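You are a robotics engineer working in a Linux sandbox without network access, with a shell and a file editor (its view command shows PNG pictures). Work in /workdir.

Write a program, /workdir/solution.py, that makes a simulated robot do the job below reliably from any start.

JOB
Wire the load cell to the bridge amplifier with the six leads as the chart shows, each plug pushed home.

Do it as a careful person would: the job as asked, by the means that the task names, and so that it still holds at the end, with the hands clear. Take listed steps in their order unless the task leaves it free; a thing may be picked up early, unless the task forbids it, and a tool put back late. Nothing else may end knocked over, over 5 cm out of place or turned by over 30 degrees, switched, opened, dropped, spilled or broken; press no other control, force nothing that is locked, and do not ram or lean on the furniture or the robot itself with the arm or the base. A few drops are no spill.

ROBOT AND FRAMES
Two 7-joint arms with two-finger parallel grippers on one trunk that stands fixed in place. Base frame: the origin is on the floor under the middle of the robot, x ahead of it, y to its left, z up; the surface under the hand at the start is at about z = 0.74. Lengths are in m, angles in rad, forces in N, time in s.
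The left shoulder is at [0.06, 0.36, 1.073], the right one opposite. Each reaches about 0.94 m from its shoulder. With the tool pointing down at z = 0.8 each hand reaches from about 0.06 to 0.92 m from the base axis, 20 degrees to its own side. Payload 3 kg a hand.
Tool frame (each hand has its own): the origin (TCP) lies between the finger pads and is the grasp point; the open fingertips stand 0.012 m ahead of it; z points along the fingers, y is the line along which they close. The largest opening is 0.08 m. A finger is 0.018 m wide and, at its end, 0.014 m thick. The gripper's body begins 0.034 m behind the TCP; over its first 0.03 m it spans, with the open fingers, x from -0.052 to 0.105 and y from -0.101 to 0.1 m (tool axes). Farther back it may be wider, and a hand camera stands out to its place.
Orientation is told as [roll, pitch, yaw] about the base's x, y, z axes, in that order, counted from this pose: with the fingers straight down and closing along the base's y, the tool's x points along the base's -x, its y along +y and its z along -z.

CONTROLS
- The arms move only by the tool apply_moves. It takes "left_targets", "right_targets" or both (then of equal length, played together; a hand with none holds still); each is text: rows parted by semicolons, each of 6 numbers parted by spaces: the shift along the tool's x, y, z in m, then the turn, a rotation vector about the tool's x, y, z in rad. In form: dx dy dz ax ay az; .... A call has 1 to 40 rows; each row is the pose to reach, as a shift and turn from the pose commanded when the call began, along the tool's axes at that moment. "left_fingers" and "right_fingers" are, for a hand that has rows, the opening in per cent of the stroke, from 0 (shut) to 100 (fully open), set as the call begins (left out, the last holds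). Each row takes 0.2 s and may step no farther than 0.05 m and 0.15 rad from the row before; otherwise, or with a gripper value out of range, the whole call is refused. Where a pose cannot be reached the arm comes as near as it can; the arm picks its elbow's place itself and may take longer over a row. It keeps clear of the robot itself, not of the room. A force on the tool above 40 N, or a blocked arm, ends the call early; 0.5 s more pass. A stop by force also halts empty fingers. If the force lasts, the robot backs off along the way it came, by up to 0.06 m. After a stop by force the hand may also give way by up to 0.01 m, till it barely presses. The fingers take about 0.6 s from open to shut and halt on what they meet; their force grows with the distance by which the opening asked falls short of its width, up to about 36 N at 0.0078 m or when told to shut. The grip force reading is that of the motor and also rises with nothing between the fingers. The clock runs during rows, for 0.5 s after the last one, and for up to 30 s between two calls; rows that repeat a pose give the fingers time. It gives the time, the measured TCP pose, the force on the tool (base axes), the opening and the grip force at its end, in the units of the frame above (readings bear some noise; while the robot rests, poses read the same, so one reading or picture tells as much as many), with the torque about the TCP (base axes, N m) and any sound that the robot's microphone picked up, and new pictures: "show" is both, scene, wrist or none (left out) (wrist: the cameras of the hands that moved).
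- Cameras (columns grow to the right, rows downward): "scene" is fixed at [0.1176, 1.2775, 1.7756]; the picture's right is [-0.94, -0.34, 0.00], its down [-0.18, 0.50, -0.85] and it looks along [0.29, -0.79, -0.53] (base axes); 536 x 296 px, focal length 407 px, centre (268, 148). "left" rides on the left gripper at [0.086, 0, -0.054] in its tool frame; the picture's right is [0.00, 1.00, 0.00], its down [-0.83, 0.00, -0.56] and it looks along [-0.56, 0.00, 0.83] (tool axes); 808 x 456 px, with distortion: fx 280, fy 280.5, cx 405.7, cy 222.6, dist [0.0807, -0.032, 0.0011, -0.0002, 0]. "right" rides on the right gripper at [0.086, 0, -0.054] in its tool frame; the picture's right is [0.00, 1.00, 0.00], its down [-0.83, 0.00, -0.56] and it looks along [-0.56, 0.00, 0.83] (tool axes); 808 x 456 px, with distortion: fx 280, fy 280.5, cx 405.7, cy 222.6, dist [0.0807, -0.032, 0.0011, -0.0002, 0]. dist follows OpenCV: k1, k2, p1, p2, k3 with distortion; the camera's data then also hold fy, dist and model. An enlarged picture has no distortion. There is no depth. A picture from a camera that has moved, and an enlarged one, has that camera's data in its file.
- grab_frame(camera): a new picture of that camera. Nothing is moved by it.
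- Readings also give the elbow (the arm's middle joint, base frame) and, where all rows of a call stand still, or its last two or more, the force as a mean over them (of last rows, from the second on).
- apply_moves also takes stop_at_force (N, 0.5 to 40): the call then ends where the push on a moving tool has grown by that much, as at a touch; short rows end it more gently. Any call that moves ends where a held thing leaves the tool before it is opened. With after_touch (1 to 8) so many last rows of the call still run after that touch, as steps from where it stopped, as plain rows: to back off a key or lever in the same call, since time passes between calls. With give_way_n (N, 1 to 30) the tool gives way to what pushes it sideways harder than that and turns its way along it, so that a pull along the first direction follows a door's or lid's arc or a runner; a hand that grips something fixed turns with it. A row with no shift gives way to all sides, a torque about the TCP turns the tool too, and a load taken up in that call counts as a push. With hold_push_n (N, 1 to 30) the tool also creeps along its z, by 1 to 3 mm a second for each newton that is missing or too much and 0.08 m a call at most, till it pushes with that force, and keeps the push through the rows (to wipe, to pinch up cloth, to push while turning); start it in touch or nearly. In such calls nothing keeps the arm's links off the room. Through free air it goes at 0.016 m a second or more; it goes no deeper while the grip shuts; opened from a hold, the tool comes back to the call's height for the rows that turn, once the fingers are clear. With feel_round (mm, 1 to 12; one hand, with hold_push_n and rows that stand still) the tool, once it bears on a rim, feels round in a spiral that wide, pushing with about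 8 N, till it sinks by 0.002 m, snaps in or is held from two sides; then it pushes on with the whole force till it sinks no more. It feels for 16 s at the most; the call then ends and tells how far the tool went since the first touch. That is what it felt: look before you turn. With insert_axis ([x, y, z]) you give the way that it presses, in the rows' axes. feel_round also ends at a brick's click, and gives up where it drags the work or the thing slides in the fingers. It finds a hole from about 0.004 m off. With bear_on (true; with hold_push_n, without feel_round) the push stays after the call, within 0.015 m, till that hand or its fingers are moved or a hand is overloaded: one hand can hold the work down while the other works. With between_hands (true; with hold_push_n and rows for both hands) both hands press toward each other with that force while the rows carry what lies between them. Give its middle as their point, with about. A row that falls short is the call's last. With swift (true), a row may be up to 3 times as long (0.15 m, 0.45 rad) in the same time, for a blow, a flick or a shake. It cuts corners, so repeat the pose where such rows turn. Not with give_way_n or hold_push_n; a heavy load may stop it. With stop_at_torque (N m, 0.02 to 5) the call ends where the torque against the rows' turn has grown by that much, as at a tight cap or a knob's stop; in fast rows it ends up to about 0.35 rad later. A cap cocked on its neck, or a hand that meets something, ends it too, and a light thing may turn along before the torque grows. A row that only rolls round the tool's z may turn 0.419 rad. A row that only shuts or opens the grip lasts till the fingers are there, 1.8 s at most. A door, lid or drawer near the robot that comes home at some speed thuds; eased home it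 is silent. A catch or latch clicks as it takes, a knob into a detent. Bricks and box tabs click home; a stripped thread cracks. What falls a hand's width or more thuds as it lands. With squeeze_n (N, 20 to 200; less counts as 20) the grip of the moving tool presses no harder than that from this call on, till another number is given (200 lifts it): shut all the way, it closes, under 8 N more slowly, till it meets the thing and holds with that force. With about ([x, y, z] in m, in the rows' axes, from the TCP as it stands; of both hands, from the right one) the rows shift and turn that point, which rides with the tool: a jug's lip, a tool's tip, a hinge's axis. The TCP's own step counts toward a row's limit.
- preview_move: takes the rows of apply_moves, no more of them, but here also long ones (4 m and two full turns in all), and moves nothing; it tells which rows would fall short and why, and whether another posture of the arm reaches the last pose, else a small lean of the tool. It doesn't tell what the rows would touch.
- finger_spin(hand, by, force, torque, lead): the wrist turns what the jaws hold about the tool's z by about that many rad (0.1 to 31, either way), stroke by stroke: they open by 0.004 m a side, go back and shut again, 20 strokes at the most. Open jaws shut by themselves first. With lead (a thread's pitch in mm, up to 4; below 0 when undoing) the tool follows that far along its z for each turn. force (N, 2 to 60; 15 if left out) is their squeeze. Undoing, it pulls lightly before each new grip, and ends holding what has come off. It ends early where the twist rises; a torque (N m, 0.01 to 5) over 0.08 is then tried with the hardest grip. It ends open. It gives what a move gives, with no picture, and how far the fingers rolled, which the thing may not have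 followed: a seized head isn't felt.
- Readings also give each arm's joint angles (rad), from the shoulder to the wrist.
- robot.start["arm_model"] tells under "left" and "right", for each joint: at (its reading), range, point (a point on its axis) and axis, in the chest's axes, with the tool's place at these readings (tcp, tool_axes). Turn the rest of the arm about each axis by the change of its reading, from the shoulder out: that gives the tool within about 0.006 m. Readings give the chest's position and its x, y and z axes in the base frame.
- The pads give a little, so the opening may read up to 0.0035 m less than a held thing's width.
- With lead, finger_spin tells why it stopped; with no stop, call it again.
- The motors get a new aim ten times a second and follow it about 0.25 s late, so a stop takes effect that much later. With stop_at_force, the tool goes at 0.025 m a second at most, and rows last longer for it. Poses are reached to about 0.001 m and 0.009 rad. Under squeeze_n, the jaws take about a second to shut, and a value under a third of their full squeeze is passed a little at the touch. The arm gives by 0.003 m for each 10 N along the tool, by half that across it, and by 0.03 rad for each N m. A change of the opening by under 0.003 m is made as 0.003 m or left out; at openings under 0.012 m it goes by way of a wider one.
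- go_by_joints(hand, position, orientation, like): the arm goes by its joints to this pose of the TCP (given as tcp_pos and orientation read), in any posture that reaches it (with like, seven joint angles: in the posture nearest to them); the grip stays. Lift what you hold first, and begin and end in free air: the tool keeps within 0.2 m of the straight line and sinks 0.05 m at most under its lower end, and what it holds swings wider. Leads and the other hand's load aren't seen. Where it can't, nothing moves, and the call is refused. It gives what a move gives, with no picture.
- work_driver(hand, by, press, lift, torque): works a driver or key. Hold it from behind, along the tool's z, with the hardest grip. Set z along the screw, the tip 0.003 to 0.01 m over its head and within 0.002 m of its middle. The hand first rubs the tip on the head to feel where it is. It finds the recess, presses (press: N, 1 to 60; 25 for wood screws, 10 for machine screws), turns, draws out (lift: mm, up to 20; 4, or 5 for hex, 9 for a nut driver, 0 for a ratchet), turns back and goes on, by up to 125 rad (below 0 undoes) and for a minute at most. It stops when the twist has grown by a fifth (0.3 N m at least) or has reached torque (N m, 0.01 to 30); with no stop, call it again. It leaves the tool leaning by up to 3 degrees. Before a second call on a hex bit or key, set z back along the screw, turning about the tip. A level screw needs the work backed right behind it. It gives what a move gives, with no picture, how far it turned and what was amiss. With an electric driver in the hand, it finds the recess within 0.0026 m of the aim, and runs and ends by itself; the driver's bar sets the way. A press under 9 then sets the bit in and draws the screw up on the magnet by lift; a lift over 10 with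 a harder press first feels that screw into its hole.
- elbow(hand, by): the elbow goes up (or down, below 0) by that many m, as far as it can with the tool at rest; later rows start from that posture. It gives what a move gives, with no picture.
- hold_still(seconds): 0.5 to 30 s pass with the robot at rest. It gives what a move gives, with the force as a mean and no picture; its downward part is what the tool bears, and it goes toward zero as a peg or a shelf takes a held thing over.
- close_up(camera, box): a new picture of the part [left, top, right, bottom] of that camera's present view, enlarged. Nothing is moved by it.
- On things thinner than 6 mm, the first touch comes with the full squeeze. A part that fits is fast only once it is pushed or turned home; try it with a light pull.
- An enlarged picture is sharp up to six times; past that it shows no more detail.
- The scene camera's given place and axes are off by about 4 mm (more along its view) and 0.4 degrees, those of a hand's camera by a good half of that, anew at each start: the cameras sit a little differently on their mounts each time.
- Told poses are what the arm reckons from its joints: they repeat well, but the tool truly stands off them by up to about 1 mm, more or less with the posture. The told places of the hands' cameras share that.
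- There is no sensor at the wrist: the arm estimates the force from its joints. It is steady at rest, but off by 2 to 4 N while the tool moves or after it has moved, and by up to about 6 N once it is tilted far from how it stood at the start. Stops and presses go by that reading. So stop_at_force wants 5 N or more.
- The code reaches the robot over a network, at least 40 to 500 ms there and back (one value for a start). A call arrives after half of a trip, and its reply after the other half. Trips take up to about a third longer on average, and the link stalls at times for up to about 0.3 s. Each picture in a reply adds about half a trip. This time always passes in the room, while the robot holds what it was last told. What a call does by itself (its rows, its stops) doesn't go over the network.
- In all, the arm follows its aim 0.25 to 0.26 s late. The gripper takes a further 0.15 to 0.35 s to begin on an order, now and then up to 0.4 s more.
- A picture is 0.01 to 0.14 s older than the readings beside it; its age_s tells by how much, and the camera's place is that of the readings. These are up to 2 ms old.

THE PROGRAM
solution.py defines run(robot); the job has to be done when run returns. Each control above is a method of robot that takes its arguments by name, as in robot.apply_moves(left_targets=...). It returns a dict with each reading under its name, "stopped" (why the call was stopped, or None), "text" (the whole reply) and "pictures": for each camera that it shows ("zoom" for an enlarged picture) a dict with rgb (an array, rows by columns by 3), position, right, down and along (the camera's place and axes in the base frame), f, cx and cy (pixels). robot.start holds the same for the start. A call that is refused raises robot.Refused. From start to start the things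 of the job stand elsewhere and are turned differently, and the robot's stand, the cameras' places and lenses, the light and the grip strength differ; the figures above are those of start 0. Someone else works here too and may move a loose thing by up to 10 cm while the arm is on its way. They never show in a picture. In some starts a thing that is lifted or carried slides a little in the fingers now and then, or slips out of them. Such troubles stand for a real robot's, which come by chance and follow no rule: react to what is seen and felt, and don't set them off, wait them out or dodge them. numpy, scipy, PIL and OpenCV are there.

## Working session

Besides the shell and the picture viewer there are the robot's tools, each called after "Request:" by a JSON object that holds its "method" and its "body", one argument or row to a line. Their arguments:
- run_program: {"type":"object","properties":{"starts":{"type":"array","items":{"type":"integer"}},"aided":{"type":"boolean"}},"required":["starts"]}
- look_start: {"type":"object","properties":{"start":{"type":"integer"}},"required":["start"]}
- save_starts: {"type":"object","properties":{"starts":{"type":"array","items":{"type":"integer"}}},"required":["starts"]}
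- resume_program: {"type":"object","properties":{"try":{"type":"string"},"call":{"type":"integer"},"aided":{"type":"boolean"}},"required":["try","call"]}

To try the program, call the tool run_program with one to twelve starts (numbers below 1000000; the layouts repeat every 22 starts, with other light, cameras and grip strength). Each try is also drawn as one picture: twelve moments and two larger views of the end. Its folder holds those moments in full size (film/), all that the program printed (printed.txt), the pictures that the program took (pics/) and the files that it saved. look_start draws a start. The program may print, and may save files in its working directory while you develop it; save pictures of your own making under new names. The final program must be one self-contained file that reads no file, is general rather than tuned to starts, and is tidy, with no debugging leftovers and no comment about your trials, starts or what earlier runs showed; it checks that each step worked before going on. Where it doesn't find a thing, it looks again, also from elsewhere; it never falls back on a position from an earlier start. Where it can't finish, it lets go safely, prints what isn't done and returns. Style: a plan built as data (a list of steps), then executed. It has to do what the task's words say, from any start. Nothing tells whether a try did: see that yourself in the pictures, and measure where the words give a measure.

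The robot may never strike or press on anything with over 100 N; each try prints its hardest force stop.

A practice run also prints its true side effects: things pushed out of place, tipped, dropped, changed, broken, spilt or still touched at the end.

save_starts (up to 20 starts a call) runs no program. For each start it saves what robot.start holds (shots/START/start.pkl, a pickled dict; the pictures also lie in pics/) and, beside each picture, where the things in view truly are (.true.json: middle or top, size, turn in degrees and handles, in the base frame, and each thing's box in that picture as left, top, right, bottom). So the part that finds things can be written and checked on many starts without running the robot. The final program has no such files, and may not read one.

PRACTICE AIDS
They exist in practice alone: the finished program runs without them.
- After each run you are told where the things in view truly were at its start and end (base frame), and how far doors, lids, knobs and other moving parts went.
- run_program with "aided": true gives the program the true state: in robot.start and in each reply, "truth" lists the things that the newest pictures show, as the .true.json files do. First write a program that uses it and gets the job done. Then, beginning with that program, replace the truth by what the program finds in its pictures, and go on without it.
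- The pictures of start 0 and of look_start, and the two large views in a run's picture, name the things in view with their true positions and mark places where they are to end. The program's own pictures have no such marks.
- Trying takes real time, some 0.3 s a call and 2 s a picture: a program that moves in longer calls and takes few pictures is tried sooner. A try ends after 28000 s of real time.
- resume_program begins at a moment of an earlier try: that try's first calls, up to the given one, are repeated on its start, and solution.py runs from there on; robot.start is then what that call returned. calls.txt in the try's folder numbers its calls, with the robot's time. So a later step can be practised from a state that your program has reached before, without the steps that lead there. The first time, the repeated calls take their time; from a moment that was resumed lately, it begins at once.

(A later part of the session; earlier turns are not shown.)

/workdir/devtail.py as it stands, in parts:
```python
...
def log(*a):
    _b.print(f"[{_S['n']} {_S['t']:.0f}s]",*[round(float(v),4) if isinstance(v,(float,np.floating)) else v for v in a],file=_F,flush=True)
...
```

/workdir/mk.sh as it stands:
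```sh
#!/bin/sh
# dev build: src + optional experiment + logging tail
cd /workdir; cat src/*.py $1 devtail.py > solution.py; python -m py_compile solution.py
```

Request:
{"method": "run_program", "body": {
  "starts": [154,155,157,159,160,164,167,170,171,172,174,175],
  "aided": true
}}

```text
start 154: the program ran to its end; ended at 1330 s after 637 calls; force stops 0; side effects: none; picture: runs/063_start154/film.png
truly, at the start (base frame, m): red lead middle [0.766, 0.161, 0.742]; red plug middle [0.667, 0.263, 0.746], turned 41.0 degrees; red plug middle [0.705, 0.289, 0.746], turned -150.0 degrees; blue lead middle [0.507, -0.464, 0.742]; blue plug middle [0.511, -0.322, 0.746], turned 7.0 degrees; blue plug middle [0.557, -0.331, 0.746], turned 165.0 degrees; green lead middle [0.547, -0.172, 0.743]; green plug middle [0.506, -0.036, 0.746], turned 9.0 degrees; green plug middle [0.551, -0.032, 0.746], turned 8.0 degrees; white lead middle [0.683, -0.475, 0.742]; white plug middle [0.645, -0.339, 0.746], turned -178.0 degrees; white plug middle [0.691, -0.334, 0.746], turned -180.0 degrees; yellow lead middle [0.593, 0.114, 0.742]; yellow plug middle [0.553, 0.25, 0.746], turned 169.0 degrees; yellow plug middle [0.598, 0.255, 0.746], turned 15.0 degrees; black lead middle [0.607, -0.149, 0.742]
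truly, at the end (base frame, m): red lead middle [0.707, 0.283, 0.75]; red plug middle [0.549, 0.382, 0.746], turned -43.0 degrees; red plug middle [0.733, 0.306, 0.746], turned -156.0 degrees; blue lead middle [0.606, -0.054, 0.757]; blue plug middle [0.699, 0.117, 0.781], turned -68.0 degrees; blue plug middle [0.739, -0.184, 0.78], turned -82.0 degrees; green lead middle [0.623, -0.103, 0.755]; green plug middle [0.709, 0.081, 0.781], turned -21.0 degrees; green plug middle [0.745, -0.258, 0.78], turned -81.0 degrees; white lead middle [0.628, -0.134, 0.756]; white plug middle [0.718, 0.045, 0.78], turned -73.0 degrees; white plug middle [0.745, -0.295, 0.78], turned -85.0 degrees; yellow lead middle [0.61, -0.12, 0.756]; yellow plug middle [0.727, 0.01, 0.78], turned -74.0 degrees; yellow plug middle [0.742, -0.221, 0.78], turned -88.0 degrees; black lead middle [0.616, -0.093, 0.758]
ABORT
10 seated 10 0 ['50:the red lead still runs under the cell', '93:the red lead still runs under the cell', '139:the red lead still runs under the cell', '182:the red lead still runs under the cell', '592:the red lead did not come up freely', '616:the red lead did not come up freely', '636:the red lead did not come up freely']

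start 155: the program ran to its end; ended at 1281 s after 527 calls; force stops 0; side effects: none; picture: runs/063_start155/film.png
truly, at the start (base frame, m): red lead middle [0.721, 0.253, 0.742]; red plug middle [0.732, 0.382, 0.746], turned 87.0 degrees; red plug middle [0.778, 0.387, 0.746], turned -177.0 degrees; blue lead middle [0.537, -0.347, 0.742]; blue plug middle [0.507, -0.209, 0.746], turned 22.0 degrees; blue plug middle [0.553, -0.206, 0.746], turned 180.0 degrees; green lead middle [0.646, -0.104, 0.742]; green plug middle [0.641, 0.038, 0.746], turned 169.0 degrees; green plug middle [0.687, 0.032, 0.746], turned 167.0 degrees; white lead middle [0.784, -0.471, 0.742]; white plug middle [0.742, -0.336, 0.746], turned -176.0 degrees; white plug middle [0.787, -0.329, 0.746], turned -177.0 degrees; yellow lead middle [0.578, 0.274, 0.742]; yellow plug middle [0.515, 0.401, 0.746], turned -175.0 degrees; yellow plug middle [0.559, 0.415, 0.746], turned 23.0 degrees; black lead middle [0.507, -0.136, 0.742]
truly, at the end (base frame, m): red lead middle [0.615, 0.074, 0.756]; red plug middle [0.719, 0.204, 0.78], turned 92.0 degrees; red plug middle [0.745, -0.067, 0.78], turned -89.0 degrees; blue lead middle [0.621, 0.004, 0.759]; blue plug middle [0.722, 0.167, 0.78], turned 91.0 degrees; blue plug middle [0.745, -0.141, 0.78], turned 89.0 degrees; green lead middle [0.634, -0.046, 0.754]; green plug middle [0.724, 0.13, 0.78], turned 90.0 degrees; green plug middle [0.746, -0.215, 0.78], turned 87.0 degrees; white lead middle [0.633, -0.084, 0.758]; white plug middle [0.727, 0.093, 0.78], turned -84.0 degrees; white plug middle [0.745, -0.252, 0.78], turned -88.0 degrees; yellow lead middle [0.611, -0.064, 0.758]; yellow plug middle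 [0.728, 0.056, 0.78], turned 93.0 degrees; yellow plug middle [0.746, -0.178, 0.78], turned -72.0 degrees; black lead middle [0.605, -0.042, 0.753]
[527] All twelve plugs are home.
12 seated 12 0 ['405:the red lead is not where it was seen']

start 157: the program ran to its end; ended at 1291 s after 588 calls; force stops 0; side effects: none; picture: runs/063_start157/film.png
truly, at the start (base frame, m): red lead middle [0.819, 0.135, 0.742]; red plug middle [0.748, 0.258, 0.746], turned 23.0 degrees; red plug middle [0.791, 0.274, 0.746], turned -163.0 degrees; blue lead middle [0.57, -0.404, 0.742]; blue plug middle [0.504, -0.279, 0.746], turned 162.0 degrees; blue plug middle [0.547, -0.265, 0.746], turned 9.0 degrees; green lead middle [0.697, -0.157, 0.742]; green plug middle [0.639, -0.028, 0.746], turned -168.0 degrees; green plug middle [0.684, -0.016, 0.746], turned -166.0 degrees; white lead middle [0.696, -0.382, 0.742]; white plug middle [0.609, -0.27, 0.746], turned -155.0 degrees; white plug middle [0.649, -0.248, 0.746], turned -157.0 degrees; yellow lead middle [0.636, 0.208, 0.742]; yellow plug middle [0.567, 0.323, 0.746], turned -153.0 degrees; yellow plug middle [0.605, 0.349, 0.746], turned 38.0 degrees; black lead middle [0.533, -0.183, 0.742]
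truly, at the end (base frame, m): red lead middle [0.64, -0.014, 0.761]; red plug middle [0.71, 0.131, 0.78], turned 100.0 degrees; red plug middle [0.749, -0.131, 0.78], turned 85.0 degrees; blue lead middle [0.615, -0.061, 0.756]; blue plug middle [0.717, 0.095, 0.78], turned -76.0 degrees; blue plug middle [0.742, -0.204, 0.78], turned 80.0 degrees; green lead middle [0.67, -0.119, 0.765]; green plug middle [0.725, 0.058, 0.78], turned 98.0 degrees; green plug middle [0.735, -0.278, 0.78], turned 84.0 degrees; white lead middle [0.626, -0.147, 0.754]; white plug middle [0.733, 0.022, 0.78], turned 98.0 degrees; white plug middle [0.731, -0.315, 0.78], turned 75.0 degrees; yellow lead middle [0.616, -0.104, 0.76]; yellow plug middle [0.739, -0.014, 0.78], turned 101.0 degrees; yellow plug middle [0.738, -0.241, 0.78], turned -96.0 degrees; black lead middle [0.612, -0.109, 0.754]
[588] All twelve plugs are home.
12 seated 12 0 None

start 159: the program ran to its end; ended at 1701 s after 703 calls; force stops 0; side effects: none; picture: runs/063_start159/film.png
truly, at the start (base frame, m): red lead middle [0.825, 0.226, 0.775]; red plug middle [0.797, 0.349, 0.746], turned 7.0 degrees; red plug middle [0.844, 0.355, 0.746], turned -175.0 degrees; blue lead middle [0.697, -0.447, 0.744]; blue plug middle [0.601, -0.34, 0.746], turned 15.0 degrees; blue plug middle [0.64, -0.318, 0.746], turned 22.0 degrees; green lead middle [0.773, -0.098, 0.742]; green plug middle [0.696, 0.021, 0.746], turned -159.0 degrees; green plug middle [0.738, 0.039, 0.746], turned -161.0 degrees; white lead middle [0.67, -0.39, 0.743]; white plug middle [0.675, -0.245, 0.746], turned 161.0 degrees; white plug middle [0.721, -0.262, 0.746], turned 7.0 degrees; yellow lead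 middle [0.647, 0.161, 0.742]; yellow plug middle [0.578, 0.285, 0.746], turned -172.0 degrees; yellow plug middle [0.621, 0.3, 0.746], turned 26.0 degrees; black lead middle [0.623, -0.139, 0.742]
truly, at the end (base frame, m): red lead middle [0.699, 0.025, 0.759]; red plug middle [0.786, 0.152, 0.78], turned -92.0 degrees; red plug middle [0.79, -0.118, 0.78], turned 85.0 degrees; blue lead middle [0.701, -0.038, 0.766]; blue plug middle [0.785, 0.115, 0.78], turned 80.0 degrees; blue plug middle [0.784, -0.192, 0.78], turned 86.0 degrees; green lead middle [0.679, -0.092, 0.757]; green plug middle [0.785, 0.078, 0.78], turned -86.0 degrees; green plug middle [0.777, -0.265, 0.78], turned -94.0 degrees; white lead middle [0.678, -0.126, 0.754]; white plug middle [0.784, 0.041, 0.78], turned -90.0 degrees; white plug middle [0.774, -0.302, 0.78], turned 83.0 degrees; yellow lead middle [0.659, -0.099, 0.754]; yellow plug middle [0.783, 0.004, 0.78], turned 88.0 degrees; yellow plug middle [0.781, -0.229, 0.78], turned 83.0 degrees; black lead middle [0.683, -0.135, 0.757]
[703] All twelve plugs are home.
12 seated 12 0 ['470:the fingers did not close on the blue lead alone', '489:the fingers did not close on the blue lead alone', '502:the fingers did not close on the blue lead alone', '516:the fingers did not close on the blue lead alone']

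start 160: the program ran to its end; ended at 989 s after 470 calls; force stops 0; side effects: none; picture: runs/063_start160/film.png
truly, at the start (base frame, m): red lead middle [0.71, 0.202, 0.742]; red plug middle [0.701, 0.315, 0.746], turned 145.0 degrees; red plug middle [0.742, 0.337, 0.746], turned -153.0 degrees; blue lead middle [0.688, -0.255, 0.742]; blue plug middle [0.651, -0.119, 0.746], turned 25.0 degrees; blue plug middle [0.697, -0.114, 0.746], turned -177.0 degrees; green lead middle [0.736, -0.047, 0.742]; green plug middle [0.667, 0.077, 0.746], turned -164.0 degrees; green plug middle [0.71, 0.092, 0.746], turned 169.0 degrees; white lead middle [0.754, -0.485, 0.742]; white plug middle [0.737, -0.344, 0.746], turned 174.0 degrees; white plug middle [0.783, -0.346, 0.746], turned 172.0 degrees; yellow lead middle [0.555, 0.28, 0.742]; yellow plug middle [0.593, 0.416, 0.746], turned 143.0 degrees; yellow plug middle [0.635, 0.397, 0.746], turned -19.0 degrees; black lead middle [0.54, -0.056, 0.742]
truly, at the end (base frame, m): red lead middle [0.677, 0.068, 0.76]; red plug middle [0.792, -0.052, 0.78], turned 90.0 degrees; red plug middle [0.786, 0.208, 0.78], turned 101.0 degrees; blue lead middle [0.684, 0.014, 0.759]; blue plug middle [0.792, -0.126, 0.78], turned -86.0 degrees; blue plug middle [0.787, 0.171, 0.78], turned -86.0 degrees; green lead middle [0.698, -0.031, 0.757]; green plug middle [0.794, -0.2, 0.78], turned 88.0 degrees; green plug middle [0.789, 0.134, 0.78], turned 92.0 degrees; white lead middle [0.686, -0.071, 0.758]; white plug middle [0.789, 0.097, 0.78], turned -83.0 degrees; white plug middle [0.794, -0.237, 0.78], turned -85.0 degrees; yellow lead middle [0.664, -0.055, 0.761]; yellow plug middle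 [0.79, 0.06, 0.78], turned -88.0 degrees; yellow plug middle [0.793, -0.163, 0.78], turned -93.0 degrees; black lead middle [0.656, -0.038, 0.755]
[469] All twelve plugs are home.
12 seated 12 0 None

start 164: the program ran to its end; ended at 1030 s after 492 calls; force stops 0; side effects: none; picture: runs/063_start164/film.png
truly, at the start (base frame, m): red lead middle [0.575, 0.152, 0.743]; red plug middle [0.564, 0.293, 0.746], turned -3.0 degrees; red plug middle [0.611, 0.289, 0.746], turned 0.0 degrees; blue lead middle [0.634, -0.349, 0.742]; blue plug middle [0.54, -0.243, 0.746], turned 35.0 degrees; blue plug middle [0.579, -0.218, 0.746], turned -151.0 degrees; green lead middle [0.682, -0.053, 0.742]; green plug middle [0.631, 0.079, 0.746], turned -174.0 degrees; green plug middle [0.676, 0.088, 0.746], turned -176.0 degrees; white lead middle [0.72, -0.366, 0.742]; white plug middle [0.644, -0.246, 0.746], turned -162.0 degrees; white plug middle [0.687, -0.228, 0.746], turned -163.0 degrees; yellow lead middle [0.545, 0.169, 0.744]; yellow plug middle [0.452, 0.278, 0.746], turned -149.0 degrees; yellow plug middle [0.493, 0.298, 0.746], turned -151.0 degrees; black lead middle [0.545, -0.138, 0.742]
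truly, at the end (base frame, m): red lead middle [0.6, 0.053, 0.762]; red plug middle [0.696, 0.202, 0.78], turned -77.0 degrees; red plug middle [0.746, -0.067, 0.78], turned -88.0 degrees; blue lead middle [0.611, -0.004, 0.758]; blue plug middle [0.703, 0.165, 0.78], turned -77.0 degrees; blue plug middle [0.745, -0.141, 0.78], turned -86.0 degrees; green lead middle [0.627, -0.053, 0.759]; green plug middle [0.71, 0.129, 0.78], turned -80.0 degrees; green plug middle [0.746, -0.215, 0.78], turned 88.0 degrees; white lead middle [0.627, -0.089, 0.757]; white plug middle [0.715, 0.092, 0.78], turned -78.0 degrees; white plug middle [0.745, -0.252, 0.78], turned -86.0 degrees; yellow lead middle [0.608, -0.072, 0.757]; yellow plug middle [0.722, 0.056, 0.78], turned 100.0 degrees; yellow plug middle [0.745, -0.178, 0.78], turned 88.0 degrees; black lead middle [0.636, -0.007, 0.754]
[490] All twelve plugs are home.
12 seated 12 0 ['446:the red lead did not come up freely']

start 167: the program ran to its end; ended at 1216 s after 513 calls; force stops 0; side effects: none; picture: runs/063_start167/film.png
truly, at the start (base frame, m): red lead middle [0.804, 0.208, 0.742]; red plug middle [0.716, 0.32, 0.746], turned 38.0 degrees; red plug middle [0.757, 0.342, 0.746], turned 31.0 degrees; blue lead middle [0.693, -0.47, 0.742]; blue plug middle [0.611, -0.355, 0.746], turned 43.0 degrees; blue plug middle [0.652, -0.335, 0.746], turned -158.0 degrees; green lead middle [0.657, -0.124, 0.742]; green plug middle [0.683, 0.016, 0.746], turned 156.0 degrees; green plug middle [0.726, 0.0, 0.746], turned 154.0 degrees; white lead middle [0.663, -0.392, 0.745]; white plug middle [0.658, -0.253, 0.746], turned 127.0 degrees; white plug middle [0.704, -0.258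, 0.746], turned 171.0 degrees; yellow lead middle [0.674, 0.174, 0.742]; yellow plug middle [0.612, 0.302, 0.746], turned -176.0 degrees; yellow plug middle [0.656, 0.315, 0.746], turned 22.0 degrees; black lead middle [0.41, -0.163, 0.742]
truly, at the end (base frame, m): red lead middle [0.79, 0.215, 0.743]; red plug middle [0.714, 0.321, 0.746], turned 18.0 degrees; red plug middle [0.739, 0.358, 0.747], turned 7.0 degrees; blue lead middle [0.636, -0.051, 0.755]; blue plug middle [0.743, 0.104, 0.781], turned -75.0 degrees; blue plug middle [0.751, -0.204, 0.78], turned 87.0 degrees; green lead middle [0.649, -0.109, 0.754]; green plug middle [0.744, 0.067, 0.781], turned -82.0 degrees; green plug middle [0.754, -0.278, 0.78], turned 87.0 degrees; white lead middle [0.648, -0.144, 0.755]; white plug middle [0.747, 0.03, 0.78], turned -56.0 degrees; white plug middle [0.755, -0.315, 0.78], turned -83.0 degrees; yellow lead middle [0.66, -0.135, 0.766]; yellow plug middle [0.75, -0.007, 0.78], turned 91.0 degrees; yellow plug middle [0.753, -0.241, 0.78], turned -81.0 degrees; black lead middle [0.616, -0.11, 0.754]
ABORT
10 seated 10 0 ['409:the red lead did not come up freely', '428:the red lead did not come up freely', '445:the red lead did not come up freely', '462:the red lead did not come up freely', '478:the red lead did not come up freely', '495:the red lead did not come up freely', '513:the red lead did not come up freely']

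start 170: the program ran to its end; ended at 1184 s after 573 calls; force stops 1, the hardest at 40 N; side effects: none; picture: runs/063_start170/film.png
truly, at the start (base frame, m): red lead middle [0.757, 0.282, 0.742]; red plug middle [0.76, 0.424, 0.746], turned 168.0 degrees; red plug middle [0.805, 0.416, 0.746], turned 166.0 degrees; blue lead middle [0.637, -0.458, 0.743]; blue plug middle [0.614, -0.319, 0.746], turned 179.0 degrees; blue plug middle [0.66, -0.318, 0.746], turned 179.0 degrees; green lead middle [0.609, -0.052, 0.742]; green plug middle [0.619, 0.09, 0.746], turned 163.0 degrees; green plug middle [0.664, 0.079, 0.746], turned 161.0 degrees; white lead middle [0.624, -0.369, 0.742]; white plug middle [0.604, -0.229, 0.746], turned 174.0 degrees; white plug middle [0.65, -0.23, 0.746], turned 170.0 degrees; yellow lead middle [0.63, 0.277, 0.742]; yellow plug middle [0.537, 0.384, 0.746], turned -161.0 degrees; yellow plug middle [0.576, 0.408, 0.746], turned 38.0 degrees; black lead middle [0.526, -0.148, 0.742]
truly, at the end (base frame, m): red lead middle [0.595, 0.078, 0.759]; red plug middle [0.721, 0.202, 0.78], turned -88.0 degrees; red plug middle [0.716, -0.055, 0.78], turned 87.0 degrees; blue lead middle [0.606, 0.01, 0.758]; blue plug middle [0.722, 0.165, 0.78], turned -81.0 degrees; blue plug middle [0.719, -0.129, 0.78], turned -88.0 degrees; green lead middle [0.617, -0.038, 0.757]; green plug middle [0.722, 0.128, 0.78], turned 89.0 degrees; green plug middle [0.723, -0.203, 0.78], turned -81.0 degrees; white lead middle [0.617, -0.075, 0.758]; white plug middle [0.723, 0.091, 0.78], turned -87.0 degrees; white plug middle [0.723, -0.24, 0.78], turned -86.0 degrees; yellow lead middle [0.598, -0.065, 0.76];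 yellow plug middle [0.72, -0.166, 0.78], turned -88.0 degrees; yellow plug middle [0.723, 0.054, 0.78], turned -89.0 degrees; black lead middle [0.588, -0.033, 0.752]
[572] All twelve plugs are home.
12 seated 12 0 None

start 171: the program ran to its end; ended at 1890 s after 809 calls; force stops 7, the hardest at 93 N; side effects: lc red lead is still touched; picture: runs/063_start171/film.png
truly, at the start (base frame, m): red lead middle [0.697, 0.223, 0.742]; red plug middle [0.68, 0.358, 0.746], turned 53.0 degrees; red plug middle [0.726, 0.365, 0.746], turned -174.0 degrees; blue lead middle [0.645, -0.25, 0.743]; blue plug middle [0.606, -0.113, 0.746], turned 34.0 degrees; blue plug middle [0.652, -0.108, 0.746], turned -112.0 degrees; green lead middle [0.69, -0.1, 0.742]; green plug middle [0.636, -0.028, 0.746], turned -156.0 degrees; green plug middle [0.677, -0.007, 0.746], turned -158.0 degrees; white lead middle [0.749, -0.343, 0.742]; white plug middle [0.648, -0.243, 0.746], turned -80.0 degrees; white plug middle [0.685, -0.216, 0.746], turned -152.0 degrees; yellow lead middle [0.489, 0.149, 0.742]; yellow plug middle [0.539, 0.282, 0.746], turned 138.0 degrees; yellow plug middle [0.579, 0.259, 0.746], turned -24.0 degrees; black lead middle [0.524, -0.158, 0.742]
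truly, at the end (base frame, m): red lead middle [0.724, 0.046, 0.792]; red plug middle [0.723, 0.209, 0.78], turned 95.0 degrees; red plug middle [0.77, -0.039, 0.78], turned 79.0 degrees; blue lead middle [0.626, 0.023, 0.755]; blue plug middle [0.726, 0.172, 0.78], turned 94.0 degrees; blue plug middle [0.762, -0.113, 0.78], turned 70.0 degrees; green lead middle [0.661, -0.036, 0.759]; green plug middle [0.729, 0.135, 0.78], turned -85.0 degrees; green plug middle [0.751, -0.186, 0.78], turned 80.0 degrees; white lead middle [0.629, -0.065, 0.755]; white plug middle [0.732, 0.098, 0.78], turned -82.0 degrees; white plug middle [0.745, -0.223, 0.78], turned -96.0 degrees; yellow lead middle [0.618, -0.046, 0.757]; yellow plug middle [0.735, 0.062, 0.78], turned -85.0 degrees; yellow plug middle [0.757, -0.15, 0.78], turned -95.0 degrees; black lead middle [0.618, -0.034, 0.756]
ABORT
11 seated 11 0 ['80:the blue lead did not come up freely', '254:the fingers did not close on the green lead alone', '575:the red plug did not go home', '669:the red plug did not go home', '755:the red plug did not go home', '783:the red plug did not go home', '809:the red plug did not go home']

start 172: the program ran to its end; ended at 1135 s after 540 calls; force stops 0; side effects: none; picture: runs/063_start172/film.png
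truly, at the start (base frame, m): red lead middle [0.663, 0.35, 0.742]; red plug middle [0.711, 0.484, 0.746], turned -8.0 degrees; red plug middle [0.751, 0.462, 0.746], turned 148.0 degrees; blue lead middle [0.541, -0.299, 0.744]; blue plug middle [0.505, -0.162, 0.746], turned 7.0 degrees; blue plug middle [0.551, -0.158, 0.746], turned 7.0 degrees; green lead middle [0.596, -0.112, 0.743]; green plug middle [0.569, 0.022, 0.746], turned -169.0 degrees; green plug middle [0.612, 0.033, 0.746], turned 173.0 degrees; white lead middle [0.589, -0.347, 0.742]; white plug middle [0.628, -0.214, 0.746], turned 167.0 degrees; white plug middle [0.669, -0.229, 0.746], turned -17.0 degrees; yellow lead middle [0.461, 0.237, 0.742]; yellow plug middle [0.51, 0.369, 0.746], turned 138.0 degrees; yellow plug middle [0.55, 0.347, 0.746], turned -24.0 degrees; black lead middle [0.549, -0.023, 0.742]
truly, at the end (base frame, m): red lead middle [0.619, 0.115, 0.756]; red plug middle [0.74, 0.245, 0.78], turned -84.0 degrees; red plug middle [0.74, -0.024, 0.78], turned 73.0 degrees; blue lead middle [0.626, 0.057, 0.762]; blue plug middle [0.741, 0.208, 0.78], turned -86.0 degrees; blue plug middle [0.734, -0.098, 0.78], turned -78.0 degrees; green lead middle [0.631, 0.001, 0.756]; green plug middle [0.742, 0.171, 0.78], turned -85.0 degrees; green plug middle [0.727, -0.172, 0.78], turned 28.0 degrees; white lead middle [0.631, -0.034, 0.756]; white plug middle [0.743, 0.134, 0.78], turned -85.0 degrees; white plug middle [0.724, -0.209, 0.78], turned -75.0 degrees; yellow lead middle [0.611, -0.011, 0.759]; yellow plug middle [0.745, 0.097, 0.78], turned -88.0 degrees; yellow plug middle [0.731, -0.135, 0.78], turned 80.0 degrees; black lead middle [0.606, 0.0, 0.756]
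[540] All twelve plugs are home.
12 seated 12 0 None

start 174: the program ran to its end; ended at 1200 s after 513 calls; force stops 0; side effects: none; picture: runs/063_start174/film.png
truly, at the start (base frame, m): red lead middle [0.767, 0.082, 0.742]; red plug middle [0.669, 0.185, 0.746], turned -152.0 degrees; red plug middle [0.707, 0.21, 0.746], turned -149.0 degrees; blue lead middle [0.602, -0.387, 0.742]; blue plug middle [0.546, -0.256, 0.746], turned 33.0 degrees; blue plug middle [0.591, -0.245, 0.746], turned -169.0 degrees; green lead middle [0.732, -0.122, 0.742]; green plug middle [0.696, 0.015, 0.746], turned -179.0 degrees; green plug middle [0.742, 0.019, 0.746], turned 179.0 degrees; white lead middle [0.698, -0.419, 0.742]; white plug middle [0.663, -0.282, 0.746], turned -179.0 degrees; white plug middle [0.709, -0.278, 0.746], turned 180.0 degrees; yellow lead middle [0.598, 0.161, 0.742]; yellow plug middle [0.503, 0.265, 0.746], turned -159.0 degrees; yellow plug middle [0.541, 0.291, 0.746], turned 39.0 degrees; black lead middle [0.597, -0.113, 0.742]
truly, at the end (base frame, m): red lead middle [0.665, 0.029, 0.757]; red plug middle [0.789, 0.154, 0.78], turned -82.0 degrees; red plug middle [0.787, -0.107, 0.78], turned -98.0 degrees; blue lead middle [0.666, -0.027, 0.758]; blue plug middle [0.788, 0.117, 0.78], turned -88.0 degrees; blue plug middle [0.776, -0.18, 0.78], turned -96.0 degrees; green lead middle [0.672, -0.078, 0.753]; green plug middle [0.79, 0.08, 0.78], turned 87.0 degrees; green plug middle [0.764, -0.253, 0.78], turned -97.0 degrees; white lead middle [0.667, -0.114, 0.757]; white plug middle [0.789, 0.043, 0.78], turned 89.0 degrees; white plug middle [0.759, -0.29, 0.78], turned 78.0 degrees; yellow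 lead middle [0.653, -0.094, 0.759]; yellow plug middle [0.79, 0.006, 0.78], turned -88.0 degrees; yellow plug middle [0.77, -0.217, 0.78], turned 77.0 degrees; black lead middle [0.653, -0.081, 0.753]
[513] All twelve plugs are home.
12 seated 12 0 None

start 175: the program ran to its end; ended at 1465 s after 613 calls; force stops 0; side effects: none; picture: runs/063_start175/film.png
truly, at the start (base frame, m): red lead middle [0.79, 0.085, 0.742]; red plug middle [0.742, 0.218, 0.746], turned 16.0 degrees; red plug middle [0.788, 0.226, 0.746], turned -176.0 degrees; blue lead middle [0.552, -0.339, 0.742]; blue plug middle [0.505, -0.206, 0.746], turned 29.0 degrees; blue plug middle [0.551, -0.197, 0.746], turned -173.0 degrees; green lead middle [0.657, -0.162, 0.742]; green plug middle [0.626, -0.023, 0.746], turned 177.0 degrees; green plug middle [0.672, -0.02, 0.746], turned 174.0 degrees; white lead middle [0.645, -0.443, 0.743]; white plug middle [0.626, -0.303, 0.746], turned -172.0 degrees; white plug middle [0.672, -0.304, 0.746], turned 167.0 degrees; yellow lead middle [0.468, 0.131, 0.742]; yellow plug middle [0.506, 0.268, 0.746], turned 143.0 degrees; yellow plug middle [0.548, 0.248, 0.746], turned -19.0 degrees; black lead middle [0.63, -0.283, 0.743]
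truly, at the end (base frame, m): red lead middle [0.591, -0.057, 0.755]; red plug middle [0.695, 0.082, 0.78], turned 101.0 degrees; red plug middle [0.73, -0.176, 0.78], turned 78.0 degrees; blue lead middle [0.605, -0.116, 0.756]; blue plug middle [0.703, 0.046, 0.78], turned 102.0 degrees; blue plug middle [0.722, -0.249, 0.78], turned 84.0 degrees; green lead middle [0.603, -0.158, 0.761]; green plug middle [0.71, 0.01, 0.78], turned 97.0 degrees; green plug middle [0.715, -0.323, 0.78], turned 82.0 degrees; white lead middle [0.608, -0.194, 0.753]; white plug middle [0.717, -0.026, 0.78], turned 98.0 degrees; white plug middle [0.71, -0.36, 0.78], turned -94.0 degrees; yellow lead middle [0.593, -0.171, 0.759]; yellow plug middle [0.726, -0.062, 0.78], turned -81.0 degrees; yellow plug middle [0.718, -0.286, 0.78], turned 78.0 degrees; black lead middle [0.62, -0.106, 0.759]
[613] All twelve plugs are home.
12 seated 12 0 ['424:the blue lead did not come up freely']
```

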